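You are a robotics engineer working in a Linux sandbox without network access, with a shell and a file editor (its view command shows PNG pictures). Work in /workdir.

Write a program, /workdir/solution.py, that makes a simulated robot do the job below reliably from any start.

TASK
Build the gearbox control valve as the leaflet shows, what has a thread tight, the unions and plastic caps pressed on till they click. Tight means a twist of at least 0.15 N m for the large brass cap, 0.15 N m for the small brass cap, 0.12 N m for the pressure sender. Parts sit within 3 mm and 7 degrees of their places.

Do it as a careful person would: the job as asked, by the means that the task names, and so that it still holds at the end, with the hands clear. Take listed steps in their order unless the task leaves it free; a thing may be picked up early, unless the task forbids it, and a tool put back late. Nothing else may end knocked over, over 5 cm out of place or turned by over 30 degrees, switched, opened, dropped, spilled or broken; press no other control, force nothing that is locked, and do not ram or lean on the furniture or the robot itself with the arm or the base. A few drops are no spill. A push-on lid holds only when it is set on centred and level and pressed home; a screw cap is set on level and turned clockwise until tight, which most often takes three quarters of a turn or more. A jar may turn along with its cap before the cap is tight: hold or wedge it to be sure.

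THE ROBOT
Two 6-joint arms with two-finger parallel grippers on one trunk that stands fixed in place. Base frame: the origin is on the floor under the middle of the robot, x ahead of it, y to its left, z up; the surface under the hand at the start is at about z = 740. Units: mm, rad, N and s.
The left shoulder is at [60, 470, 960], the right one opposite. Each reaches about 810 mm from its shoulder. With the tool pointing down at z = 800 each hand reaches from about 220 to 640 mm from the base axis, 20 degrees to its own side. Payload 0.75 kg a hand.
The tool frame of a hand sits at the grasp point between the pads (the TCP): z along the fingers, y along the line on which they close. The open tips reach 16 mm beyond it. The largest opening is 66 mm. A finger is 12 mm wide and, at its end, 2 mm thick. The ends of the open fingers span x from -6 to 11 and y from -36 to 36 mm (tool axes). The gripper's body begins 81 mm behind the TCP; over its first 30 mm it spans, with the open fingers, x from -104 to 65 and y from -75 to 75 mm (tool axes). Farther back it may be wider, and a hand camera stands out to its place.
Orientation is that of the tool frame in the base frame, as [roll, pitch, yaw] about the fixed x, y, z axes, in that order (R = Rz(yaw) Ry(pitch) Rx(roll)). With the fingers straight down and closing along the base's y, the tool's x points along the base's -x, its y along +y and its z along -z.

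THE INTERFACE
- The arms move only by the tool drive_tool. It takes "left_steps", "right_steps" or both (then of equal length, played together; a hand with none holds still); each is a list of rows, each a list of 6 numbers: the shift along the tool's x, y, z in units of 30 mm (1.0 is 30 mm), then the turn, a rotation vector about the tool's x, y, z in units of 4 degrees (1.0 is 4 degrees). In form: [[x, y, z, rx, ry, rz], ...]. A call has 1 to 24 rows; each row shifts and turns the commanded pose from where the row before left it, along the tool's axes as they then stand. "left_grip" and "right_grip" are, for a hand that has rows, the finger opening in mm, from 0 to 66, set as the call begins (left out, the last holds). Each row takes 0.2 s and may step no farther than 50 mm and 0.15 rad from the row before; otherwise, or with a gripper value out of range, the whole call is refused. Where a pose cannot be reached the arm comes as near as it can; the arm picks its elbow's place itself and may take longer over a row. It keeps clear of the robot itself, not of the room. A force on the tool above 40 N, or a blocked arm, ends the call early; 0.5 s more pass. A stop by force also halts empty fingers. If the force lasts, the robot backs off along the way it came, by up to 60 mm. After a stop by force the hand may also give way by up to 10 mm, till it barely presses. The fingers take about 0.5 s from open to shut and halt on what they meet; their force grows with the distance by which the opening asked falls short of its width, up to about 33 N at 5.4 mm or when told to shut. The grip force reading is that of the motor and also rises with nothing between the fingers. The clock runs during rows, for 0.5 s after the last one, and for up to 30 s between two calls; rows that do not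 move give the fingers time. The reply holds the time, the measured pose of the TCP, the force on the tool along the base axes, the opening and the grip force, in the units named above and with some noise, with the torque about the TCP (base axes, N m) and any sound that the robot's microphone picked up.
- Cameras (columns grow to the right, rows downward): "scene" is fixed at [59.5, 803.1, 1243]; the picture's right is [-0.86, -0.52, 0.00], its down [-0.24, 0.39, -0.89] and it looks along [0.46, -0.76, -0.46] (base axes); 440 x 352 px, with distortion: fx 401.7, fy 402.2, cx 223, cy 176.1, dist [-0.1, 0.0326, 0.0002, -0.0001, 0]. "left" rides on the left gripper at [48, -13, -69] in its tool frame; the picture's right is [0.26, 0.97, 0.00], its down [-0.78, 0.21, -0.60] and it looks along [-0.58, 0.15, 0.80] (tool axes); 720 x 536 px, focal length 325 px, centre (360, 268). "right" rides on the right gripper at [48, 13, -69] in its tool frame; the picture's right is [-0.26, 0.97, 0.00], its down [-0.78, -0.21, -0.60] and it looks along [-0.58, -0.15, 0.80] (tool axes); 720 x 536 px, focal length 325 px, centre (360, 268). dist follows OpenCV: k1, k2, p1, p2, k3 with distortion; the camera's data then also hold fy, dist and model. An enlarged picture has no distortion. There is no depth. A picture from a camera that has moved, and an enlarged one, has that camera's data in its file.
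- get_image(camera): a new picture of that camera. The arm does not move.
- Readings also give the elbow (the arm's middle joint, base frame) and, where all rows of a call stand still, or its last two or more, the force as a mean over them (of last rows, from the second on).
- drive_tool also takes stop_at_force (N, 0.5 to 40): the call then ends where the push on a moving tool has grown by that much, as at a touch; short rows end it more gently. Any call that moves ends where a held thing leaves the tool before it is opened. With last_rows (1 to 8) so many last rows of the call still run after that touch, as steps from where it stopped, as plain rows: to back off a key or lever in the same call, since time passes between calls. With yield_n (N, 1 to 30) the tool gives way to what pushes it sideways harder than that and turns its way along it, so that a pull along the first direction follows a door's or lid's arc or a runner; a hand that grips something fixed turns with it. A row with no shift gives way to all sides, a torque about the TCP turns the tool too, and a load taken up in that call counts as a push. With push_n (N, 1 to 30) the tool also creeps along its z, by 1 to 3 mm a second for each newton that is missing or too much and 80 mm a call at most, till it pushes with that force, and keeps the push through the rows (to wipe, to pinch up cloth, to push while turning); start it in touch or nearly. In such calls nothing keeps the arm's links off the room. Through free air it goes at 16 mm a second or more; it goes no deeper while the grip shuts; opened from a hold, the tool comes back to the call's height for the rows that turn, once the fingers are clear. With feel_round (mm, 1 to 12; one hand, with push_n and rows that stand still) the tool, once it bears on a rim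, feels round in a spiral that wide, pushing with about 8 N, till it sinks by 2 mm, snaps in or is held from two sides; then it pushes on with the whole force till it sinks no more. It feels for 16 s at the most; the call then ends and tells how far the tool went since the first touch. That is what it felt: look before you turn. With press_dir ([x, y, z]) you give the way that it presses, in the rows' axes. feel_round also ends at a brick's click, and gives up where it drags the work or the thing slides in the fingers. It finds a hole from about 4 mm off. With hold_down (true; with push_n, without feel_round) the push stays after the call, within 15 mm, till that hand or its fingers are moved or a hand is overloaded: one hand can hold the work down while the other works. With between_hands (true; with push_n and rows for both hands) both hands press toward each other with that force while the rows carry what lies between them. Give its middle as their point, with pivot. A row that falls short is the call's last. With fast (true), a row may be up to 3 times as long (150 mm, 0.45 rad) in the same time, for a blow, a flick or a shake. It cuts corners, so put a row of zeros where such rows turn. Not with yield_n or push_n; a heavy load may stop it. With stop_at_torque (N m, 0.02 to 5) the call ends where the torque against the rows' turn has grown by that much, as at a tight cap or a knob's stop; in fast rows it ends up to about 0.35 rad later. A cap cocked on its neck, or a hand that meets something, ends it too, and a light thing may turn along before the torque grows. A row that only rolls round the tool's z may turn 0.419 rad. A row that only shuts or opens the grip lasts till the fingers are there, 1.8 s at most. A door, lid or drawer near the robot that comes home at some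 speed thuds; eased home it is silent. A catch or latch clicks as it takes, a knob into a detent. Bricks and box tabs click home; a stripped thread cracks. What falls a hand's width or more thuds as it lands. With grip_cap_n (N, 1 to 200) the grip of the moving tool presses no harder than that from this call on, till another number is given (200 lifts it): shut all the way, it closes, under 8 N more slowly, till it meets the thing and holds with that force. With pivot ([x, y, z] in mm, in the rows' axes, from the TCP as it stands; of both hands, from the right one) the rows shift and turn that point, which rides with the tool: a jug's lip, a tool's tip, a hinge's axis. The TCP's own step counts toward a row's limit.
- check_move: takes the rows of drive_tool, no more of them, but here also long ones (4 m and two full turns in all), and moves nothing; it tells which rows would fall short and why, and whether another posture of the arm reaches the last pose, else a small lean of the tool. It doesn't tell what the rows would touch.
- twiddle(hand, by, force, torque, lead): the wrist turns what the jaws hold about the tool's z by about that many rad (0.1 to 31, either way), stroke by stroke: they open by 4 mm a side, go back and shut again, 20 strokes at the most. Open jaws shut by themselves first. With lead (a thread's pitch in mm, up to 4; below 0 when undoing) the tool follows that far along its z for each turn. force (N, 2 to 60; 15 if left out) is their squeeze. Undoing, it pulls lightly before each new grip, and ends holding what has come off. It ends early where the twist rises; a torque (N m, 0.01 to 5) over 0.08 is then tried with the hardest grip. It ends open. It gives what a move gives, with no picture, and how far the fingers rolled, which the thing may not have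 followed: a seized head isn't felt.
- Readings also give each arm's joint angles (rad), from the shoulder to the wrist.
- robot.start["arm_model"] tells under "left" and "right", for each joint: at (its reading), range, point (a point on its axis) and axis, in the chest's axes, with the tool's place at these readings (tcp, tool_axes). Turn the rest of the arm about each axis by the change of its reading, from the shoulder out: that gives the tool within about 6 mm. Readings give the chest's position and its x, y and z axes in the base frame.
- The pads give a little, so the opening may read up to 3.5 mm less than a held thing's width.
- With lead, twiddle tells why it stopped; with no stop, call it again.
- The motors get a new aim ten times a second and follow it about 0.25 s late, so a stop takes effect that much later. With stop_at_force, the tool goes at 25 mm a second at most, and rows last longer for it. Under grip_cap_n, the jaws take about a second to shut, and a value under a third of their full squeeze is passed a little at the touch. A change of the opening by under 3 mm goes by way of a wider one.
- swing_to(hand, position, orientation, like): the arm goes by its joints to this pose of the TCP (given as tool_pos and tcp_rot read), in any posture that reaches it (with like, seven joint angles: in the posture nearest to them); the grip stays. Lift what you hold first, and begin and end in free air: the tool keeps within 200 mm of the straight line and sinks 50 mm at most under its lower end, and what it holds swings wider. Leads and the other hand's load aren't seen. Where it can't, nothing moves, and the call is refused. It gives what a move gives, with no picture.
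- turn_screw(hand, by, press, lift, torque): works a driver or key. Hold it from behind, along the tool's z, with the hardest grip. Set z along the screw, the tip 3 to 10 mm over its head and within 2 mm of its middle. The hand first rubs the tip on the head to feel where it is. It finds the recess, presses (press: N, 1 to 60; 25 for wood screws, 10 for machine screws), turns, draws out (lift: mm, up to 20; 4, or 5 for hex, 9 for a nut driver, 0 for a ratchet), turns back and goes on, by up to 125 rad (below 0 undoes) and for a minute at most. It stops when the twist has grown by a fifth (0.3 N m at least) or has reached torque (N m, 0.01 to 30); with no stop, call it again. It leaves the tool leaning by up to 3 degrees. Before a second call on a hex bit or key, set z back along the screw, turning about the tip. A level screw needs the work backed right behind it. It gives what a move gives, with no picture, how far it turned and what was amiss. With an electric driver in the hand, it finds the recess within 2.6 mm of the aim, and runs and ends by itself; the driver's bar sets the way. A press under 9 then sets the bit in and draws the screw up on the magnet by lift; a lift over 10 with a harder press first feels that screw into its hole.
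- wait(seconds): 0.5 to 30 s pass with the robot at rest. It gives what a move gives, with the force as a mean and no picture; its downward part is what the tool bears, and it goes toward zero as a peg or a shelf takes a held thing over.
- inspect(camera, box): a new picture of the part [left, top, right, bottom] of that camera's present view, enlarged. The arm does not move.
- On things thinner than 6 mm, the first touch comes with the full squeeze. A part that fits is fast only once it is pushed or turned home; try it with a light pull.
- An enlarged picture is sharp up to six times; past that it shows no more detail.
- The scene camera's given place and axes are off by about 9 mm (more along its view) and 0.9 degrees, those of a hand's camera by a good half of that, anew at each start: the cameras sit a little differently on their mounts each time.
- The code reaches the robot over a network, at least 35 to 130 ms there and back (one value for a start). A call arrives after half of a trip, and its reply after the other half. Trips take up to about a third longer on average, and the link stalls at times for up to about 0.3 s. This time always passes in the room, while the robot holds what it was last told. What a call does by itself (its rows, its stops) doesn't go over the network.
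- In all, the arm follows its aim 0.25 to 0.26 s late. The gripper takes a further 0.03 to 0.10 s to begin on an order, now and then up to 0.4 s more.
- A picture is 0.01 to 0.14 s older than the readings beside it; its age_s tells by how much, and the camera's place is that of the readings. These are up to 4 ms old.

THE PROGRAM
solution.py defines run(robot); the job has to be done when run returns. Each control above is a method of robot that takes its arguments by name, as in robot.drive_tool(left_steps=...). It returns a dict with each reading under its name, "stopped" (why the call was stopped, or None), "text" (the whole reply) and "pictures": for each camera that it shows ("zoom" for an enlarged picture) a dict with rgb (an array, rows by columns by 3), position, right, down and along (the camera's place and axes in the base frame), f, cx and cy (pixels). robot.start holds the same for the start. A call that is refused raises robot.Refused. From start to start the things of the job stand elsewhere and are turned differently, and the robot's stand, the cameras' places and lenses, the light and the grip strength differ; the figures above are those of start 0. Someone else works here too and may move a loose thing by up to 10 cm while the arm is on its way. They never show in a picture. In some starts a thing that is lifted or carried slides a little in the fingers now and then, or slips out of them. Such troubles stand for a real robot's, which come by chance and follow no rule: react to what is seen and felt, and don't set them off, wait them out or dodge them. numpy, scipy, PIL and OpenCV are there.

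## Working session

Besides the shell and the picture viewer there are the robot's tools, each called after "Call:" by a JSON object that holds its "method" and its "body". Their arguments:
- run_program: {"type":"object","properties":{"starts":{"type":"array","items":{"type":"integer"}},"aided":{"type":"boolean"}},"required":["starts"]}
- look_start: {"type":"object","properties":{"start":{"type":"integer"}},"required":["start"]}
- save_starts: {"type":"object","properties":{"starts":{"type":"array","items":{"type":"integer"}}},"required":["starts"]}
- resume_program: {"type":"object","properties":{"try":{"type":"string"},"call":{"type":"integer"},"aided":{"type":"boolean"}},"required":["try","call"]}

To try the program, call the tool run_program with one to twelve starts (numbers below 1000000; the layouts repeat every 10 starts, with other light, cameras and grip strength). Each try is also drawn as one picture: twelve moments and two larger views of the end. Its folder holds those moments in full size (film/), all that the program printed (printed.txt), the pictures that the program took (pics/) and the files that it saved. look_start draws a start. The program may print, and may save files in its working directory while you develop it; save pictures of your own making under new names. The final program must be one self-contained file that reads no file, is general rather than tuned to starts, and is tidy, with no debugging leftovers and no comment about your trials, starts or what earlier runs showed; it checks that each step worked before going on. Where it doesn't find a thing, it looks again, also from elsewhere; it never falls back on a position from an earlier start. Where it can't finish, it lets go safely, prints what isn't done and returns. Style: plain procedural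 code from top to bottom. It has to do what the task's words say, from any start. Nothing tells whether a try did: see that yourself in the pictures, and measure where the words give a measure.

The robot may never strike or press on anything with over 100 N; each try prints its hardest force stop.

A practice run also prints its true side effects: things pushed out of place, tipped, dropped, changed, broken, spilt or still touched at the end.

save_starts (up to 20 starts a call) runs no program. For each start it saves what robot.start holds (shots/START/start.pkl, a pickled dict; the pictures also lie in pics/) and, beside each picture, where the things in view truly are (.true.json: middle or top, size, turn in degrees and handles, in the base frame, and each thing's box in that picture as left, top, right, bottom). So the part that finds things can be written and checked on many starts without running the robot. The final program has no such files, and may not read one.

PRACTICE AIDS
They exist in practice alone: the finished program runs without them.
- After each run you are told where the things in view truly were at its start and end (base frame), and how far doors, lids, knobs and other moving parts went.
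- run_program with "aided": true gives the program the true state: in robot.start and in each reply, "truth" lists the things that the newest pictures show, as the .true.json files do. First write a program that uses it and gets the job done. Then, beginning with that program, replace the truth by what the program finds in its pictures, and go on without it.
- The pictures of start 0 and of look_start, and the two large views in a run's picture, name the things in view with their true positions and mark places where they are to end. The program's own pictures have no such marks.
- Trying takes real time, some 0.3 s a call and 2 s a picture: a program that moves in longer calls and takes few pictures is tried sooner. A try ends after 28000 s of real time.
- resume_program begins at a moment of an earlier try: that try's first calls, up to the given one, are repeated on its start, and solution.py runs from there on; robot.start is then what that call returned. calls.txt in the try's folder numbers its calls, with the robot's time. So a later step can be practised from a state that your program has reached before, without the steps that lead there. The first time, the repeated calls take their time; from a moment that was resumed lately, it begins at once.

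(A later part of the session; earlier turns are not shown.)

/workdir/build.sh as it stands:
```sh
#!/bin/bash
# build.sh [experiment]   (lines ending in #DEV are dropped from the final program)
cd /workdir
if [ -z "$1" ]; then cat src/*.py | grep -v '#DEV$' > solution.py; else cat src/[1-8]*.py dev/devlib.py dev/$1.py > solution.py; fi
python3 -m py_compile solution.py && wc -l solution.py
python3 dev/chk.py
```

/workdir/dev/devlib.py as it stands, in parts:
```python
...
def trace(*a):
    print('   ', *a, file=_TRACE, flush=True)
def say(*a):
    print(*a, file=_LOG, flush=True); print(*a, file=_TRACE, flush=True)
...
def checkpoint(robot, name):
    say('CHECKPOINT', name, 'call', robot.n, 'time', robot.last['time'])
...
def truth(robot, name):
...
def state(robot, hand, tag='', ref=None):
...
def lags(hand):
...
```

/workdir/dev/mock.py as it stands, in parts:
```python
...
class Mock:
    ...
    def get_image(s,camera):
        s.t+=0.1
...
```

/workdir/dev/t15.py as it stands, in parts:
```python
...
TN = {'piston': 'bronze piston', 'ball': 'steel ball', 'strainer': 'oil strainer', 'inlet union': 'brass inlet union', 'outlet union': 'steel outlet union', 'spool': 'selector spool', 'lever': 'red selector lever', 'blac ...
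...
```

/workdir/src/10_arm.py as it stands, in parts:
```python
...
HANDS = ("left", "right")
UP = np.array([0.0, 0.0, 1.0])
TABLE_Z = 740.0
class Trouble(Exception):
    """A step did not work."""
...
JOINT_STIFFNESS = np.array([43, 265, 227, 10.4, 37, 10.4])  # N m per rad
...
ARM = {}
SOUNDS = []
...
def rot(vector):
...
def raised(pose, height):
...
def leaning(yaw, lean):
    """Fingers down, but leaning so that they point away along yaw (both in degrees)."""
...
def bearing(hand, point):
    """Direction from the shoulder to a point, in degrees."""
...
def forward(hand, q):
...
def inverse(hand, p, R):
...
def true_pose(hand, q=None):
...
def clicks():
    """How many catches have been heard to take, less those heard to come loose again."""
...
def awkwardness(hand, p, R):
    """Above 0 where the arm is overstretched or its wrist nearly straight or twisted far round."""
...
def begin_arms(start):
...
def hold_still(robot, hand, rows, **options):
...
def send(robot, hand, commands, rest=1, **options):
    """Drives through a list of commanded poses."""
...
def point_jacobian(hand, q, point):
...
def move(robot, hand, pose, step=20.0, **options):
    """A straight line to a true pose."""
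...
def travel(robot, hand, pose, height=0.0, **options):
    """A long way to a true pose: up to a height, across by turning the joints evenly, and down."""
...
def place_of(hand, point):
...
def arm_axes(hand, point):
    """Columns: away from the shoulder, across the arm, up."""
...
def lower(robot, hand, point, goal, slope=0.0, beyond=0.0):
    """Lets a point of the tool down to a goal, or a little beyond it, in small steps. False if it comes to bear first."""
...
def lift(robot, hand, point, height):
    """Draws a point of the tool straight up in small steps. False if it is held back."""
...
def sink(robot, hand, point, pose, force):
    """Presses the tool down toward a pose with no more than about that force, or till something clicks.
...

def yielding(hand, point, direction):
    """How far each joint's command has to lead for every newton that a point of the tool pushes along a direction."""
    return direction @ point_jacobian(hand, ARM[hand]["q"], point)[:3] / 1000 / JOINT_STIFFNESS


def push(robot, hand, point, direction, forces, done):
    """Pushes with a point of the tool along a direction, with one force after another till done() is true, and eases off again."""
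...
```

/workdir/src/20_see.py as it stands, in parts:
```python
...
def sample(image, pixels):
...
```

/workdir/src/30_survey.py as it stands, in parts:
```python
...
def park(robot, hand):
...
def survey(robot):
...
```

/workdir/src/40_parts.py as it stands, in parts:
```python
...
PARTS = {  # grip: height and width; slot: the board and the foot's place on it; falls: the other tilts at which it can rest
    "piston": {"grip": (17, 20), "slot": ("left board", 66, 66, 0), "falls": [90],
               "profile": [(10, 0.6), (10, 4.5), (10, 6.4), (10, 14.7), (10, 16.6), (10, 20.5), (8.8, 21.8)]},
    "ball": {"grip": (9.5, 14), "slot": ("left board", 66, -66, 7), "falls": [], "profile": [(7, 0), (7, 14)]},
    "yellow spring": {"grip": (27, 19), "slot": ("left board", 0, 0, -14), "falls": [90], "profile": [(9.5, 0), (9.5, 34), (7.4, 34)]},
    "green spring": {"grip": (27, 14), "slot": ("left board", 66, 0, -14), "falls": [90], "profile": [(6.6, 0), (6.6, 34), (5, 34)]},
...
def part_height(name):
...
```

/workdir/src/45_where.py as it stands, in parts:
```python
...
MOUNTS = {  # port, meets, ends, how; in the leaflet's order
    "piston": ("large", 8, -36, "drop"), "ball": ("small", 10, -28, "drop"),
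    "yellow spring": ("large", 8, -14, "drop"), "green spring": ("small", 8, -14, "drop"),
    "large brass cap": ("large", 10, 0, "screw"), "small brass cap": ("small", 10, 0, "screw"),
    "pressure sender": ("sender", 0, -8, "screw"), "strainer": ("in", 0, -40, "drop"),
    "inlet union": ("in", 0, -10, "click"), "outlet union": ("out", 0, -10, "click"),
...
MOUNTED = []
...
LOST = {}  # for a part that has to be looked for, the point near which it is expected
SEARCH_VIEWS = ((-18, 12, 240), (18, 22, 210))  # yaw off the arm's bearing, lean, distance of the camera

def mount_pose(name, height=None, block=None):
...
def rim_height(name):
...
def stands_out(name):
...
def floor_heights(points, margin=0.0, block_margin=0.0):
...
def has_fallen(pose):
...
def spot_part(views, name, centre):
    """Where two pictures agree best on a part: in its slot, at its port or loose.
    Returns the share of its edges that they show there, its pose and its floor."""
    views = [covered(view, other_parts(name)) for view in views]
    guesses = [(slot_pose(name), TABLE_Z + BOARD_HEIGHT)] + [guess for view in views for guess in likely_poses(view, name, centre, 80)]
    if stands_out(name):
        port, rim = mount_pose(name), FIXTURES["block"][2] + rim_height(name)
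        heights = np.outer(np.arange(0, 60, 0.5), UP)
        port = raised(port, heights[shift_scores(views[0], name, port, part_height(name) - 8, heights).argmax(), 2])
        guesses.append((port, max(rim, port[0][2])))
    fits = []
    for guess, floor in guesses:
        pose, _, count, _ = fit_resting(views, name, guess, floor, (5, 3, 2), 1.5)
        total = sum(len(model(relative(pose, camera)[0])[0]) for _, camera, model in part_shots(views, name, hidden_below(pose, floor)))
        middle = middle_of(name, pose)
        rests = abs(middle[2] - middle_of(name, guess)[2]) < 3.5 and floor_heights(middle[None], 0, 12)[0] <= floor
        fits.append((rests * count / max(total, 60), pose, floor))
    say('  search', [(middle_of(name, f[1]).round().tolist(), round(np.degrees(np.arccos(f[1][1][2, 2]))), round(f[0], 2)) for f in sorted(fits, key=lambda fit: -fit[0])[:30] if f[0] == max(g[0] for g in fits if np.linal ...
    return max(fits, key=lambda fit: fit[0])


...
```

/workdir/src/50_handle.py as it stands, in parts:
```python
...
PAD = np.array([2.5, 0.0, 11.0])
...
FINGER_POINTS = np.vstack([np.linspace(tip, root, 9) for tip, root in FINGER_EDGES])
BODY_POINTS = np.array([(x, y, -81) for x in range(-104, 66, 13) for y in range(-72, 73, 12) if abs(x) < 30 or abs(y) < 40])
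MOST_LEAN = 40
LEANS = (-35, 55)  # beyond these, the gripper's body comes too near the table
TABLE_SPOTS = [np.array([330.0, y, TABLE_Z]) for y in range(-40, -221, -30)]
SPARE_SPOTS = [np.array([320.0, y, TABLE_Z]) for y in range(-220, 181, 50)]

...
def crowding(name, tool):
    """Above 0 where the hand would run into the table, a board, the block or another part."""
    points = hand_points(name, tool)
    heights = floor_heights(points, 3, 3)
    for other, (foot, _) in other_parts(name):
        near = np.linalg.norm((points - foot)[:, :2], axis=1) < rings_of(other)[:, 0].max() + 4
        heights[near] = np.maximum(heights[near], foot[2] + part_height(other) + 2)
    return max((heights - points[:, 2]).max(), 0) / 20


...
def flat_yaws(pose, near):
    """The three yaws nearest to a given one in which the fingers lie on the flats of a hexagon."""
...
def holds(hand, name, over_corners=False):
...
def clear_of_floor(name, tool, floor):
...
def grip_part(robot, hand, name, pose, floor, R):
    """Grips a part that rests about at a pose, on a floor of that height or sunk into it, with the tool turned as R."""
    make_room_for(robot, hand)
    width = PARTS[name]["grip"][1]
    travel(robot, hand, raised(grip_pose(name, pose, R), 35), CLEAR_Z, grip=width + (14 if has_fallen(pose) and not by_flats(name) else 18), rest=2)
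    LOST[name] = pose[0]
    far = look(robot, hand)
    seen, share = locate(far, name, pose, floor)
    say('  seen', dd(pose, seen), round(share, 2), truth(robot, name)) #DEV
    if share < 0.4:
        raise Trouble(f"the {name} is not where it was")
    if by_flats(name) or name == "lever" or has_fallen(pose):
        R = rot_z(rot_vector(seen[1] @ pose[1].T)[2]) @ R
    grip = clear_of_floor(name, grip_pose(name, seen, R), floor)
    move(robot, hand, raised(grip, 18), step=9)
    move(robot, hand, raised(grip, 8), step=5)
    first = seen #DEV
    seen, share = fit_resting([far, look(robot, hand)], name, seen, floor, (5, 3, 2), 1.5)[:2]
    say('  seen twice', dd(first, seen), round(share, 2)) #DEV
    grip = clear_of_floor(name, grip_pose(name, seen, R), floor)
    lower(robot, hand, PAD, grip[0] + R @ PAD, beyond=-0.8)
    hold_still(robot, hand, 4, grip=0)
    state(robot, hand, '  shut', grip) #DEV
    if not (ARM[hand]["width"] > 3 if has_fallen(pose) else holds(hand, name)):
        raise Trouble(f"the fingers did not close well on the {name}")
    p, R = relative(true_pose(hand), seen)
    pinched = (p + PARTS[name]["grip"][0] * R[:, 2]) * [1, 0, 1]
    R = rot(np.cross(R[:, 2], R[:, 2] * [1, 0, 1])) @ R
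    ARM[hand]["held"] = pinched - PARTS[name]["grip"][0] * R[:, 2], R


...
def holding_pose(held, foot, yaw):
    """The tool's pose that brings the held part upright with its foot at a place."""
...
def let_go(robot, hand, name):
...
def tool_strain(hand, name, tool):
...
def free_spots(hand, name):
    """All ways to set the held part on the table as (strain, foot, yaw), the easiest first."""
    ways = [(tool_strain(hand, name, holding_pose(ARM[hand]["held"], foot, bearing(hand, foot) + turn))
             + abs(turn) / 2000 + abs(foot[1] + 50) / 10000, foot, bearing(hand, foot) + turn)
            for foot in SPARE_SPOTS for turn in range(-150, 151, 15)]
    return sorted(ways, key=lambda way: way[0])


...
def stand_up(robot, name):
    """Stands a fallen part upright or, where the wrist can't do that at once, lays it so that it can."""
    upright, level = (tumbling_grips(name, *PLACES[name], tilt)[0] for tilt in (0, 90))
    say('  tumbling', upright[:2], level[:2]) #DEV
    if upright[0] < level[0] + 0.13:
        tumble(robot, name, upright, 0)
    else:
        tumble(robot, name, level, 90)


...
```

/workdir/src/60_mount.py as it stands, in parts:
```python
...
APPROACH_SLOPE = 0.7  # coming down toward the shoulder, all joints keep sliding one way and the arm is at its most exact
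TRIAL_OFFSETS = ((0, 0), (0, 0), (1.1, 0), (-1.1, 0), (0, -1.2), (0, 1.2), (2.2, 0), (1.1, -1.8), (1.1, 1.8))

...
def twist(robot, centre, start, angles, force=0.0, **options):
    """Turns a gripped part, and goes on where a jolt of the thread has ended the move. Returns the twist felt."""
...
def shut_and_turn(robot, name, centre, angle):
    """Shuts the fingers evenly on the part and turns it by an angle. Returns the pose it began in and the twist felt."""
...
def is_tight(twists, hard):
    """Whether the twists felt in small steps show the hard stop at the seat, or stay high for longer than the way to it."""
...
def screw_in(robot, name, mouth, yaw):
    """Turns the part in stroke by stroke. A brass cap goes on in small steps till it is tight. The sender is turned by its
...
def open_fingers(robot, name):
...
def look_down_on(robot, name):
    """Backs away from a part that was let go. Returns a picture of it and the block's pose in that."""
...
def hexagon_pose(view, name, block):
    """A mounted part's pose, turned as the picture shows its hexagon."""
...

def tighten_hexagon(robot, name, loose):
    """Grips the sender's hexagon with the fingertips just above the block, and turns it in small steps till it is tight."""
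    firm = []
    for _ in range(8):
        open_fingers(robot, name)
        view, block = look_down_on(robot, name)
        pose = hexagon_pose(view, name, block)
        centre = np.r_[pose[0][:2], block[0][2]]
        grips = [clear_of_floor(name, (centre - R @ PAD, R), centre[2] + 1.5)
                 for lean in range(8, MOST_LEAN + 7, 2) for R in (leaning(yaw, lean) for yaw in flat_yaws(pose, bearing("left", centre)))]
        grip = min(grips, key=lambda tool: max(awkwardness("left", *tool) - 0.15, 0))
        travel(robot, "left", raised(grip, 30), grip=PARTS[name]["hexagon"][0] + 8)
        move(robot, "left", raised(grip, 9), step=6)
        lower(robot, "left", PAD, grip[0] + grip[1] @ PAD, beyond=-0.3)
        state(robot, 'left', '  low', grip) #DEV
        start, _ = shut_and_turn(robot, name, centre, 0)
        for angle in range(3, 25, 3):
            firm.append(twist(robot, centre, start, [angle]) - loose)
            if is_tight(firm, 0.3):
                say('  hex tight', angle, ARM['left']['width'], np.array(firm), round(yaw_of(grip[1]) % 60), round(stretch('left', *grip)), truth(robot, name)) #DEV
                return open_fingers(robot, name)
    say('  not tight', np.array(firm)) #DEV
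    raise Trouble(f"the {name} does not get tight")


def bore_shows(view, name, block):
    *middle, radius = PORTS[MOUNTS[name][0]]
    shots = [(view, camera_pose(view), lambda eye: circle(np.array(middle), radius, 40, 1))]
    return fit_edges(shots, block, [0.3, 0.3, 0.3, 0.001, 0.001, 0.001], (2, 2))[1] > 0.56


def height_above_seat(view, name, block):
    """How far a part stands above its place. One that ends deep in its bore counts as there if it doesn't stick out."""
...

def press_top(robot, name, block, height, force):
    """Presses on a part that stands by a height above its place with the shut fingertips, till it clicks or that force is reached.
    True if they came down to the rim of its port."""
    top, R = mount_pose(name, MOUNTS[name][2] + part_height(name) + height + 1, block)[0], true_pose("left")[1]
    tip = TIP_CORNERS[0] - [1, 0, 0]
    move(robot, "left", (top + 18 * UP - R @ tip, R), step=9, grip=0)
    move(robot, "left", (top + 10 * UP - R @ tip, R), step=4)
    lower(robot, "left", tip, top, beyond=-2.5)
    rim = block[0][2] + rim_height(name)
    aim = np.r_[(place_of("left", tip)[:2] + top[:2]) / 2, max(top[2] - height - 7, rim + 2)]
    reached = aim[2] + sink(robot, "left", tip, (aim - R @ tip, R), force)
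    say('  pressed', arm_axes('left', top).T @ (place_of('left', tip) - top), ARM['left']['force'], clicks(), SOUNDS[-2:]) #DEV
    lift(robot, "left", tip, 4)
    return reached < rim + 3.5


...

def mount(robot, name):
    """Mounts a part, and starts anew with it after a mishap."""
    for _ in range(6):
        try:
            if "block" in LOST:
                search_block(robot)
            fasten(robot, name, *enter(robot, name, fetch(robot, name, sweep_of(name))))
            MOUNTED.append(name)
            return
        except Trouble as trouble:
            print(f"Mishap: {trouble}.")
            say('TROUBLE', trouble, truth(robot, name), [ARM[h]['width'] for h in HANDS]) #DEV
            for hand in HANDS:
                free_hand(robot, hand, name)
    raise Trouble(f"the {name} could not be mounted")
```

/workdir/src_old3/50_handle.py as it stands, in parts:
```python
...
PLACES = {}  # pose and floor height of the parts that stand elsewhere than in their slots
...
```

```bash
cd /workdir && python3 - <<'E'
f='src/60_mount.py'; s=open(f).read()
a=s.index('def tighten_hexagon'); b=s.index('def bore_shows')
s=s[:a]+'''def reach_down(robot, name, centre, yaws, opening, clearance):
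    """Lets the open fingers down round a mounted part, in one of these yaws, till their tips are just above the block."""
    grips = [clear_of_floor(name, (centre - R @ PAD, R), centre[2] + clearance)
             for lean in range(8, MOST_LEAN + 7, 2) for R in (leaning(yaw, lean) for yaw in yaws)]
    grip = min(grips, key=lambda tool: max(awkwardness("left", *tool) - 0.15, 0))
    travel(robot, "left", raised(grip, 34), grip=opening)
    move(robot, "left", raised(grip, 9), step=6)
    lower(robot, "left", PAD, grip[0] + grip[1] @ PAD, beyond=-0.3)
    state(robot, 'left', '  low', grip) #DEV


def tighten_hexagon(robot, name, loose):
    """Grips the sender's hexagon and turns it in small steps till it is tight."""
    firm = []
    for _ in range(8):
        open_fingers(robot, name)
        view, block = look_down_on(robot, name)
        pose = hexagon_pose(view, name, block)
        centre = np.r_[pose[0][:2], block[0][2]]
        reach_down(robot, name, centre, flat_yaws(pose, bearing("left", centre)), PARTS[name]["hexagon"][0] + 8, 1.5)
        start, _ = shut_and_turn(robot, name, centre, 0)
        for angle in range(3, 25, 3):
            firm.append(twist(robot, centre, start, [angle]) - loose)
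            if is_tight(firm, 0.3):
                say('  hex tight', angle, ARM['left']['width'], np.array(firm), truth(robot, name)) #DEV
                return open_fingers(robot, name)
    say('  not tight', np.array(firm)) #DEV
    raise Trouble(f"the {name} does not get tight")


'''+s[b:]
a=s.index('def press_top'); b=s.index('def mount(')
s=s[:a]+'''def hover_over(robot, name, block, height):
    """Brings the shut fingertips just over a part that stands by a height above its place, and a little beyond its middle,
    since they come back toward the shoulder as the arm is loaded. Returns the middle of its top."""
    top, R = mount_pose(name, MOUNTS[name][2] + part_height(name) + height, block)[0], true_pose("left")[1]
    over = top + arm_axes("left", top) @ [1.0, 0, 3.0]
    move(robot, "left", (over + 16 * UP - R @ FINGERTIP, R), step=9, grip=0)
    move(robot, "left", (over + 8 * UP - R @ FINGERTIP, R), step=4)
    lower(robot, "left", FINGERTIP, over)
    return top


def ease_down(robot, name, block, height):
    """Presses lightly on a part that has stuck on its way in. True if the fingertips came down to the rim of its port."""
    top, R, rim = hover_over(robot, name, block, height), true_pose("left")[1], block[0][2] + rim_height(name)
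    aim = np.r_[top[:2], max(top[2] - height - 6, rim + 2)]
    reached = aim[2] + sink(robot, "left", FINGERTIP, (aim - R @ FINGERTIP, R), 4)
    say('  eased', arm_axes('left', top).T @ (place_of('left', FINGERTIP) - top), ARM['left']['force'], clicks(), SOUNDS[-2:]) #DEV
    lift(robot, "left", FINGERTIP, 4)
    return reached < rim + 3.5


def catches_hold(name):
    return clicks() >= sum(MOUNTS[other][3] == "click" for other in MOUNTED + [name])


def press_top(robot, name, block, height, force):
    """Presses straight down on a part, harder and harder up to a force, till all catches hold or one springs."""
    top = hover_over(robot, name, block, height) #DEV
    at = arm_axes('left', top).T @ (place_of('left', FINGERTIP) - top) #DEV
    if 0: #DEV
        hover_over(robot, name, block, height)
    heard = len(SOUNDS)
    push(robot, "left", FINGERTIP, np.arange(1, force), lambda: catches_hold(name) or "pop" in "".join(SOUNDS[heard:]))
    say('  pressed from', at, 'lean', round(np.degrees(np.arccos(-true_pose('left')[1][2, 2]))), clicks(), SOUNDS[heard:]) #DEV
    lift(robot, "left", FINGERTIP, 4)


def press_collar(robot, name, union, block, clearance):
    """Grips a union by its collar and presses it down till all catches hold."""
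    centre, heard = mount_pose(union, 0, block)[0], len(SOUNDS)
    reach_down(robot, union, centre, [bearing("left", centre)], 32, clearance)
    hold_still(robot, "left", 4, grip=0)
    push(robot, "left", PAD, np.arange(1, 11), lambda: catches_hold(name))
    say('  collar', union, clearance, ARM['left']['width'], clicks(), SOUNDS[heard:]) #DEV
    hold_still(robot, "left", 3, grip=32)
    move(robot, "left", raised(true_pose("left"), 34), step=7)


def click_home(robot, name, block, height):
    """Presses a part on till all catches so far hold. A union that has sprung under its dust cap has to be pressed by itself."""
    unions = [other for other in MOUNTED + [name] if other.endswith("union")]
    unions.sort(key=lambda union: MOUNTS[union][0] != MOUNTS[name][0])
    for attempt, clearance in enumerate((3.0, 4.0, 2.0, 3.5, 2.5)):
        if not catches_hold(name):
            press_top(robot, name, block, height - 1, 17 + 2 * attempt)
        for union in unions[:attempt + 1]:
            if not catches_hold(name) and "pop" in "".join(SOUNDS):
                press_collar(robot, name, union, block, clearance)
    if not catches_hold(name):
        raise Trouble(f"the {name} does not click")


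def fasten(robot, name, mouth, yaw):
    """Lets go of a part that has entered its port, screws or presses it home, and checks that it sits where it should."""
    how = MOUNTS[name][3]
    LOST[name] = mouth
    if how == "screw":
        screw_in(robot, name, mouth, yaw)
    else:
        let_go(robot, "left", name)
    for _ in range(4):
        view, block = look_down_on(robot, name)
        height = height_above_seat(view, name, block)
        if how == "click" and height < 6 and not catches_hold(name):
            click_home(robot, name, block, height)
        elif height < 4 or ease_down(robot, name, block, height) and not stands_out(name):
            del LOST[name]
            return
    raise Trouble(f"the {name} does not go home")


'''+s[b:]
s=s.replace('''TRIAL_OFFSETS =''','''FINGERTIP = np.array([7.55, 0.0, 16.0])  # the point of the shut fingers that presses on things
TRIAL_OFFSETS =''')
s=s.replace('''    """Mounts a part, and starts anew with it after a mishap."""
''','''    """Mounts a part, and starts anew with it after a mishap."""
    MISSED.clear()
''')
open(f,'w').write(s)

f='src/10_arm.py'; s=open(f).read()
a=s.index('def yielding')
s=s[:a]+'''def push(robot, hand, point, forces, done):
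    """Pushes straight down with a point of the tool, with one force after another till done() is true, and eases off again.
    Each joint's command leads by just the share of the load that it has to bear, so that nothing is pushed sideways."""
    relaxed = ARM[hand]["command"]
    lead = -point_jacobian(hand, ARM[hand]["q"], point)[2] / 1000 / JOINT_STIFFNESS
    start = place_of(hand, point) #DEV
    for force in forces:
        reply = send(robot, hand, [forward(hand, inverse(hand, *relaxed) + force * lead)], rest=0)
        trace('push', round(force, 1), arm_axes(hand, start).T @ (place_of(hand, point) - start), ARM[hand]['force'][2], lags(hand)) #DEV
        if done() or reply["stopped"]:
            break
    send(robot, hand, [relaxed])
'''
open(f,'w').write(s)

f='src/45_where.py'; s=open(f).read()
s=s.replace('''SEARCH_VIEWS =''','''MISSED = []  # where the fingers have gone for the present part in vain
SEARCH_VIEWS =''')
s=s.replace('''        fits.append((rests * count / max(total, 60), pose, floor))''','''        misses = sum(np.linalg.norm(pose[0] - place) < 8 for place in MISSED)
        fits.append((rests * 0.7**misses * count / max(total, 60), pose, floor))''')
open(f,'w').write(s)

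f='src/50_handle.py'; s=open(f).read()
s=s.replace('''    if share < 0.4:
        raise Trouble(f"the {name} is not where it was")''','''    if share < 0.4:
        MISSED.append(pose[0])
        raise Trouble(f"the {name} is not where it was")''')
s=s.replace('''    if not (ARM[hand]["width"] > 3 if has_fallen(pose) else holds(hand, name)):
        raise''','''    if ARM[hand]["width"] < 3:
        MISSED.append(pose[0])
        raise Trouble(f"the fingers closed on no {name}")
    if not has_fallen(pose) and not holds(hand, name):
        raise''')
open(f,'w').write(s)
E
grep -n "would meet\|short\|leant\|lean" runs/024_start4[0-6]/dev.txt | grep "call" | cut -c1-220 | head -12; cat dev/an24.py | head -30
```

```text
runs/024_start43/dev.txt:79:   call 281 drive_tool ["right hand out of reach, approached as far as the arm can: row 7 (row 7: the arm would meet the robot's body; short by 20.0 mm and 0.017 rad)"]
runs/024_start43/dev.txt:81:   call 283 drive_tool ["right hand out of reach, approached as far as the arm can: row 2 (row 2: the arm would meet the robot's body; short by 8.0 mm and 0.0 rad)"]
runs/024_start43/dev.txt:82:   call 284 drive_tool ["right hand out of reach, approached as far as the arm can: row 3 (row 3: the arm would meet the robot's body; short by 5.0 mm and 0.0 rad)"]
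runs/024_start43/dev.txt:88:   call 330 drive_tool ["right hand out of reach, approached as far as the arm can: row 7 (row 7: the arm would meet the robot's body; short by 20.0 mm and 0.017 rad)"]
runs/024_start43/dev.txt:90:   call 332 drive_tool ["right hand out of reach, approached as far as the arm can: row 2 (row 2: the arm would meet the robot's body; short by 8.0 mm and 0.0 rad)"]
runs/024_start43/dev.txt:91:   call 333 drive_tool ["right hand out of reach, approached as far as the arm can: row 3 (row 3: the arm would meet the robot's body; short by 4.0 mm and 0.0 rad)"]
runs/024_start43/dev.txt:97:   call 380 drive_tool ["right hand out of reach, approached as far as the arm can: row 7 (row 7: the arm would meet the robot's body; short by 20.0 mm and 0.017 rad)"]
runs/024_start43/dev.txt:99:   call 382 drive_tool ["right hand out of reach, approached as far as the arm can: row 2 (row 2: the arm would meet the robot's body; short by 8.0 mm and 0.0 rad)"]
runs/024_start43/dev.txt:100:   call 383 drive_tool ["right hand out of reach, approached as far as the arm can: row 3 (row 3: the arm would meet the robot's body; short by 4.0 mm and 0.0 rad)"]
runs/024_start43/dev.txt:102:   call 385 drive_tool ["right hand out of reach, approached as far as the arm can: row 1 (row 1: the arm would meet the robot's body; short by 3.0 mm and 0.0 rad)"]
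runs/024_start43/dev.txt:107:   call 429 drive_tool ["right hand out of reach, approached as far as the arm can: row 7 (row 7: the arm would meet the robot's body; short by 21.0 mm and 0.017 rad)"]
runs/024_start43/dev.txt:109:   call 431 drive_tool ["right hand out of reach, approached as far as the arm can: row 2 (row 2: the arm would meet the robot's body; short by 8.0 mm and 0.0 rad)"]
from pic import *
import re
for run in sorted(glob.glob('/workdir/runs/02[234]_*')):
    L=pickle.load(open(run+'/log.pkl','rb')); last=-9
    for i,(n,k,r) in enumerate(L):
        m=re.search(r'(left|right)[^\n]*(out of reach[^\n]*|leant[^\n]*|struck[^\n]*|rammed[^\n]*)',r.get('text',''))
        if m and '_arm' in r:
            if i-last>12:
                h=m.group(1); q=np.array(r[h+'_joint angles'])[[0,1,3,4,5,6]]*JOINT_SIGN[h]; p,R=forward(h,true_joints(q,r['_arm'][h]['errors'])); p0,R0=forward(h,q); w=p0-R0[:,2]*HAND_LENGTH
                print(run[-11:],i,h[0],'p',p.round(),'wrist',w.round(),'r',round(np.hypot(*w[:2])),'z axis',R[:,2].round(2),'q',q.round(2),re.sub(r'.*\(row \d+: ','',m.group(2))[:40])
            last=i
```

```bash
cd /workdir && python3 - <<'E'
f='src/60_mount.py'; s=open(f).read()
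s=s.replace('''    top = hover_over(robot, name, block, height) #DEV
    at = arm_axes('left', top).T @ (place_of('left', FINGERTIP) - top) #DEV
    if 0: #DEV
        hover_over(robot, name, block, height)
''','''    hover_over(robot, name, block, height)
    top = mount_pose(name, MOUNTS[name][2] + part_height(name) + height, block)[0]; at = arm_axes('left', top).T @ (place_of('left', FINGERTIP) - top) #DEV
''')
open(f,'w').write(s)
E
cd dev; python3 an24.py | cut -c1-200; grep -h -i "leant\|lean on\|struck\|ram" ../runs/024*/printed.txt ../runs/024*/dev.txt | grep -v "RESULT\|to spot" | cut -c1-200 | sort | uniq -c | head
```

```text
024_start43 281 r p [ 318. -131.  820.] wrist [ 205. -173.  981.] r 268 z axis [ 0.53  0.23 -0.82] q [ 1.12  0.33  2.18 -1.29  0.33 -1.36] the arm would meet the robot's body; sho
024_start43 330 r p [ 317. -131.  821.] wrist [ 204. -176.  982.] r 269 z axis [ 0.53  0.24 -0.81] q [ 1.12  0.33  2.19 -1.32  0.32 -1.36] the arm would meet the robot's body; sho
024_start43 380 r p [ 316. -131.  819.] wrist [ 204. -176.  980.] r 270 z axis [ 0.52  0.24 -0.82] q [ 1.12  0.33  2.19 -1.32  0.31 -1.36] the arm would meet the robot's body; sho
024_start43 429 r p [ 317. -130.  821.] wrist [ 203. -172.  981.] r 266 z axis [ 0.53  0.23 -0.81] q [ 1.12  0.33  2.18 -1.29  0.34 -1.36] the arm would meet the robot's body; sho
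024_start45 299 r p [312. -68. 797.] wrist [ 160. -105.  914.] r 192 z axis [ 0.8   0.16 -0.58] q [ 1.3   0.62  1.98 -1.5   0.81  2.37] leant on something, up to 5 N
024_start45 359 r p [268. -88. 819.] wrist [ 169. -143.  981.] r 222 z axis [ 0.53  0.24 -0.81] q [ 1.25  0.36  2.12 -1.09  0.48 -1.36] the arm would meet the robot's body; sho
024_start45 385 r p [266. -90. 815.] wrist [ 168. -144.  979.] r 221 z axis [ 0.52  0.24 -0.82] q [ 1.25  0.37  2.13 -1.1   0.47 -1.35] the arm would meet the robot's body; sho
024_start45 412 r p [268. -88. 818.] wrist [ 168. -140.  980.] r 218 z axis [ 0.54  0.23 -0.81] q [ 1.25  0.37  2.11 -1.09  0.5  -1.35] the arm would meet the robot's body; sho
024_start46 221 r p [615.  14. 844.] wrist [518. -78. 992.] r 524 z axis [ 0.48  0.47 -0.74] q [0.71 1.24 0.36 0.07 0.8  0.32] joint 2 at its end (1 is at the shoulder
024_start46 278 r p [612.  14. 859.] wrist [ 523.  -83. 1008.] r 529 z axis [ 0.44  0.49 -0.75] q [0.7  1.24 0.31 0.13 0.87 0.22] joint 2 at its end (1 is at the shoulder
      1    call 299 drive_tool ['the right wrist leant on something, up to 5 N']
```

```bash
cd /workdir && python3 - <<'E'
f='src/50_handle.py'; s=open(f).read()
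s=s.replace('''BODY_POINTS = np.array([(x, y, -81) for x in range(-104, 66, 13) for y in range(-72, 73, 12) if abs(x) < 30 or abs(y) < 40])
''','''BODY_POINTS = np.array([(x, y, -81) for x in range(-104, 66, 13) for y in range(-72, 73, 12) if abs(x) < 30 or abs(y) < 40]
                       + [(x, y, z) for x, z in ((63, -57), (75, -75), (65, -111), (-104, -111)) for y in (-35, 0, 35)])
STAND_FRONT, STAND_TOP = 225.0, 850.0  # of the robot's own stand, with a margin
''')
s=s.replace('''SPARE_SPOTS = [np.array([320.0, y, TABLE_Z]) for y in range(-220, 181, 50)]''','''SPARE_SPOTS = np.array([(x, y, TABLE_Z) for x in (320, 360, 400) for y in range(-220, 181, 50)])''')
s=s.replace('''    """Above 0 where the hand would run into the table, a board, the block or another part."""''','''    """Above 0 where the hand would run into the table, a board, the block, another part or the robot's stand."""''')
s=s.replace('''    heights = floor_heights(points, 3, 3)
''','''    heights = np.where(points[:, 0] < STAND_FRONT, STAND_TOP, floor_heights(points, 3, 3))
''')
s=s.replace('''    """All ways to set the held part on the table as (strain, foot, yaw), the easiest first."""
    ways = [(tool_strain(hand, name, holding_pose(ARM[hand]["held"], foot, bearing(hand, foot) + turn))
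             + abs(turn) / 2000 + abs(foot[1] + 50) / 10000, foot, bearing(hand, foot) + turn)
            for foot in SPARE_SPOTS for turn in range(-150, 151, 15)]''','''    """All ways to set the held part on the bare table as (strain, foot, yaw), the easiest first."""
    ways = [(tool_strain(hand, name, holding_pose(ARM[hand]["held"], foot, bearing(hand, foot) + turn))
             + abs(turn) / 2000 + np.hypot(foot[0] - 340, foot[1] + 50) / 10000, foot, bearing(hand, foot) + turn)
            for foot in SPARE_SPOTS[floor_heights(SPARE_SPOTS, 45, 70) == TABLE_Z] for turn in range(-150, 151, 15)]''')
s=s.replace('''    if upright[0] < level[0] + 0.13:''','''    if min(upright[0], level[0]) > 0.8:
        LOST[name] = PLACES[name][0][0]
        MISSED.append(LOST[name])
        raise Trouble(f"the {name} lies where it can't be gripped")
    if upright[0] < level[0] + 0.13:''')
open(f,'w').write(s)
E
cat dev/mock.py | head -80; cat dev/chk.py
```

```text
# smoke test: kinematic mock robot, vision replaced by expectations.  usage: mock.py <run with ck_survey> 
import sys,os,glob,pickle,random,inspect; sys.path.insert(0,'/workdir/dev')
import numpy as np
os.makedirs('/tmp/mock',exist_ok=True); os.chdir('/tmp/mock')
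exec(''.join(open(f).read() for f in sorted(glob.glob('/workdir/src/[1-8]*.py')))+open('/workdir/dev/devlib.py').read())
run_='/workdir/runs/'+sys.argv[1]
L=pickle.load(open(run_+'/log.pkl','rb')); restore(run_+'/ck_survey.pkl')
class Mock:
    class Refused(Exception): pass
    def __init__(s):
        s.cmd={h:ARM[h]['command'] for h in HANDS}; s.w={h:66. for h in HANDS}; s.t=0; s.part='piston'; s.start=L[0][2]; s.nrows=0
    def reply(s,heard=None):
        r={'time':round(s.t,1),'stopped':None,'text':'','pictures':{},'heard':heard}
        for h in HANDS:
            qc=inverse(h,*s.cmd[h]); q=qc+joint_lag(qc,ARM[h]['heading']); p,R=forward(h,q)
            q7=np.insert(q*JOINT_SIGN[h],2,0)
            r.update({h+'_joint angles':q7.round(3),h+'_tool_pos':p,h+'_tcp_rot':Rotation.from_matrix(R).as_euler('xyz'),h+'_width':max(s.w[h],PARTS[s.part]['grip'][1]-1.5),h+'_wrist_force':[0,0,0],h+'_wrist_torque':[0,0,0.05+0.4*(random.random()<0.3)*(inspect.stack(0)[3].function=='follow' or 1)*(sum(f.function in ('shut_and_turn',) for f in inspect.stack(0))==0)],h+'_grasp_force':0})
        return r
    def drive_tool(s,**k):
        for h in HANDS:
            rows=k.get(h+'_steps')
            if rows is None: continue
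            assert 1<=len(rows)<=24
            p,R=s.cmd[h]
            for row in rows:
                assert np.linalg.norm(row[:3])*30<=50 and np.radians(np.linalg.norm(row[3:])*4)<=0.15,row
                p=p+R@np.array(row[:3])*30; R=R@rot(np.radians(np.array(row[3:])*4))
            s.cmd[h]=p,R; s.t+=0.2*len(rows)+0.55; s.w[h]=k.get(h+'_grip',s.w[h])
        fs=[f.function for f in inspect.stack(0)]
        return s.reply('snap' if 'press_top' in fs and 'sink' in fs and random.random()<0.3 else None)
    def get_image(s,camera):
        s.t+=0.1
        return {'pictures':{camera:{'rgb':np.zeros((536,720,3),'u1'),'f':325,'cx':360,'cy':268}},'text':''}
def fit_edges(shots,pose,doubt,reaches,expected=None):
    for view,camera,model in shots: model(relative(pose,camera)[0])
    return (expected or pose),0.9,100,np.eye(6)
def thread_takes(robot,name,real=thread_takes): real(robot,name); return True
def height_above_seat(view,name,block,real=height_above_seat):
    try: real(view,name,block)
    except Trouble: pass
    return 0.0
m=Mock(); robot=Log(m)
if __name__=='__main__':
    for name in MOUNTS:
        m.part=name; say('==',name)
        try: mount(robot,name)
        except Trouble as e: print(name,'TROUBLE',e)
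        print(name,round(m.t),robot.n,end='; ')
import builtins,symtable
src=open('/workdir/solution.py').read()
top=symtable.symtable(src,'s','exec'); G={s.get_name() for s in top.get_symbols() if s.is_assigned() or s.is_imported() or s.is_namespace()}
used=set()
def walk(tb):
    for s in tb.get_symbols():
        if (s.is_global() or tb is top) and s.is_referenced():
            used.add(s.get_name())
            if s.get_name() not in G|set(dir(builtins)): print('undefined',s.get_name(),'in',tb.get_name())
    for c in tb.get_children(): walk(c)
walk(top)
if 'class Log' not in src: print('unused:',sorted(G-used-{'run'}))
```

```bash
cd /workdir && cat > dev/e16.py <<'E'
import random
def layout(robot):
    c = robot.truth['valve block']['centre'][:2]
    return int(np.argmin([np.hypot(c[0] - x, c[1] - y) for x, y in ((495,119),(528,122),(520,111),(490,103),(565,104),(499,114),(548,110),(546,48),(582,89),(568,114))]))
def zs(robot, union, cap):
    u, c = robot.truth[TN[union]], robot.truth[cap]
    return u['centre'][2], c['foot_top_z'][0], u['tilt'], c['tilt']
_take = take
DROP = []
def take(robot, hand, name, pose, floor, R):
    _take(robot, hand, name, pose, floor, R)
    if DROP and DROP.pop():
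        p, R = true_pose(hand)
        goal = (np.array([330, -70, 0]) if hand == 'right' else mount_pose(name)[0]) - p; goal[2] = 0
        up = random.uniform(20, 110); side = max(up - 80, 0) * random.uniform(0.3, 1.6) * goal / np.linalg.norm(goal)
        move(robot, hand, (p + up * UP + side, R))
        move(robot, hand, (p + (up + 5) * UP + side + 15 * goal / np.linalg.norm(goal), R @ rot([0.1, 0.1, 0])), grip=ARM[hand]['width'] + 5)
        hold_still(robot, hand, 3, grip=0); robot.get_image(camera='scene')
        say('RESULT dropped', name, round(up), truth(robot, name))
        raise Trouble('dropped')
def one(robot, name):
    robot.part = name
    say('==', name, robot.n, robot.last['time'], 'cpu', round(_time.process_time()), 'wall', round(_time.time() - T0))
    try: mount(robot, name)
    except Trouble as e: say('RESULT GAVE UP', e); return False
    robot.get_image(camera='scene'); say('  done', truth(robot, name)); checkpoint(robot, name.replace(' ', '_'))
    return True
def main(robot):
    random.seed(int(robot.start['left_tool_pos'][0] * 100 + robot.start['right_wrist_force'][0] * 1000))
    begin_arms(robot.start); survey(robot); checkpoint(robot, 'survey'); n = layout(robot); say('layout', n)
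    if n in (7, 8, 9):
        if all(one(robot, name) for name in ('inlet union', 'outlet union', 'yellow dust cap', 'blue dust cap')):
            MOUNTED.remove('blue dust cap'); cap = 'blue dust cap'
            for k in range(8):
                view, block = look_down_on(robot, cap); height = min(height_above_seat(view, cap, block), 3); heard = len(SOUNDS)
                hover_over(robot, cap, block, height - 1)
                push(robot, 'left', FINGERTIP, np.arange(1, 14), lambda: len(SOUNDS) > heard); lift(robot, 'left', FINGERTIP, 4)
                say('RESULT proxy', SOUNDS[heard:])
                if k in (3, 6) and catches_hold(cap):
                    centre = mount_pose(cap, 0, block)[0]; reach_down(robot, 'outlet union', centre, [bearing('left', centre)], 32, 3); hold_still(robot, 'left', 4, grip=0)
                    heard = len(SOUNDS); push(robot, 'left', PAD, -np.arange(1, 14), lambda: len(SOUNDS) > heard)
                    say('RESULT pulled', SOUNDS[heard:]); hold_still(robot, "left", 3, grip=32); move(robot, "left", raised(true_pose("left"), 34), step=7)
                if not catches_hold(cap):
                    try: click_home(robot, cap, block, 2)
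                    except Trouble as e: say('RESULT failed', e); break
                    say('RESULT recovered', clicks())
                move(robot, 'left', (np.r_[true_pose('left')[0][:2], 835], true_pose('left')[1]), grip=34)
    else:
        drops = random.sample(list(MOUNTS), 5)
        for name in MOUNTS:
            DROP[:] = [[1], [1], [1, 0]][random.randrange(3)] if name in drops and robot.last['time'] < 2600 else []
            if not one(robot, name): break
    for hand in HANDS:
        hold_still(robot, hand, 3, grip=ARM[hand]["width"] + 12); park(robot, hand)
    say('END', len(MOUNTED), clicks(), SOUNDS, robot.last['time'], 'cpu', round(_time.process_time()), 'wall', round(_time.time() - T0))
T0 = _time.time()
E
sed -i "s/'press_top' in fs and 'sink' in fs and random.random()<0.3 else None)/('press_top' in fs or 'press_collar' in fs) and 'push' in fs and random.random()<0.1 else 'pop' if 'press_top' in fs and random.random()<0.02 else None)/" dev/mock.py
./build.sh && python3 dev/mock.py 022_start27 2>&1 | tail -5; grep -c collar /tmp/mock/dev.txt; cat /tmp/mk.py; ./build.sh e16
```

```text
1773 solution.py
unused: []
piston 28 26; ball 53 48; yellow spring 87 80; green spring 120 111; large brass cap 330 225; small brass cap 549 341; pressure sender 812 495; strainer 844 524; inlet union 979 660; outlet union 1109 786; yellow dust cap 1172 839; blue dust cap 1245 903; spool 1281 937; lever 1313 967; black cap 1357 1013; 3
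import sys; sys.argv=['x','022_start27']
src=open('/workdir/dev/mock.py').read().replace("if __name__=='__main__':","if 0:")
exec(src)
exec(open('/workdir/dev/e15.py').read())
def fit_fixture(*a): return None
def likely_poses(*a): return []
for name in ['outlet union']: m.part=name
def zs(*a): return (random.choice([802,803]),804,0,0)
def click_home(*a): pass
def holds(*a,**k): return True
press_tests(robot,'outlet union','blue dust cap',500)
drop_tests(robot,['piston','large brass cap'],2000)
1924 solution.py
```

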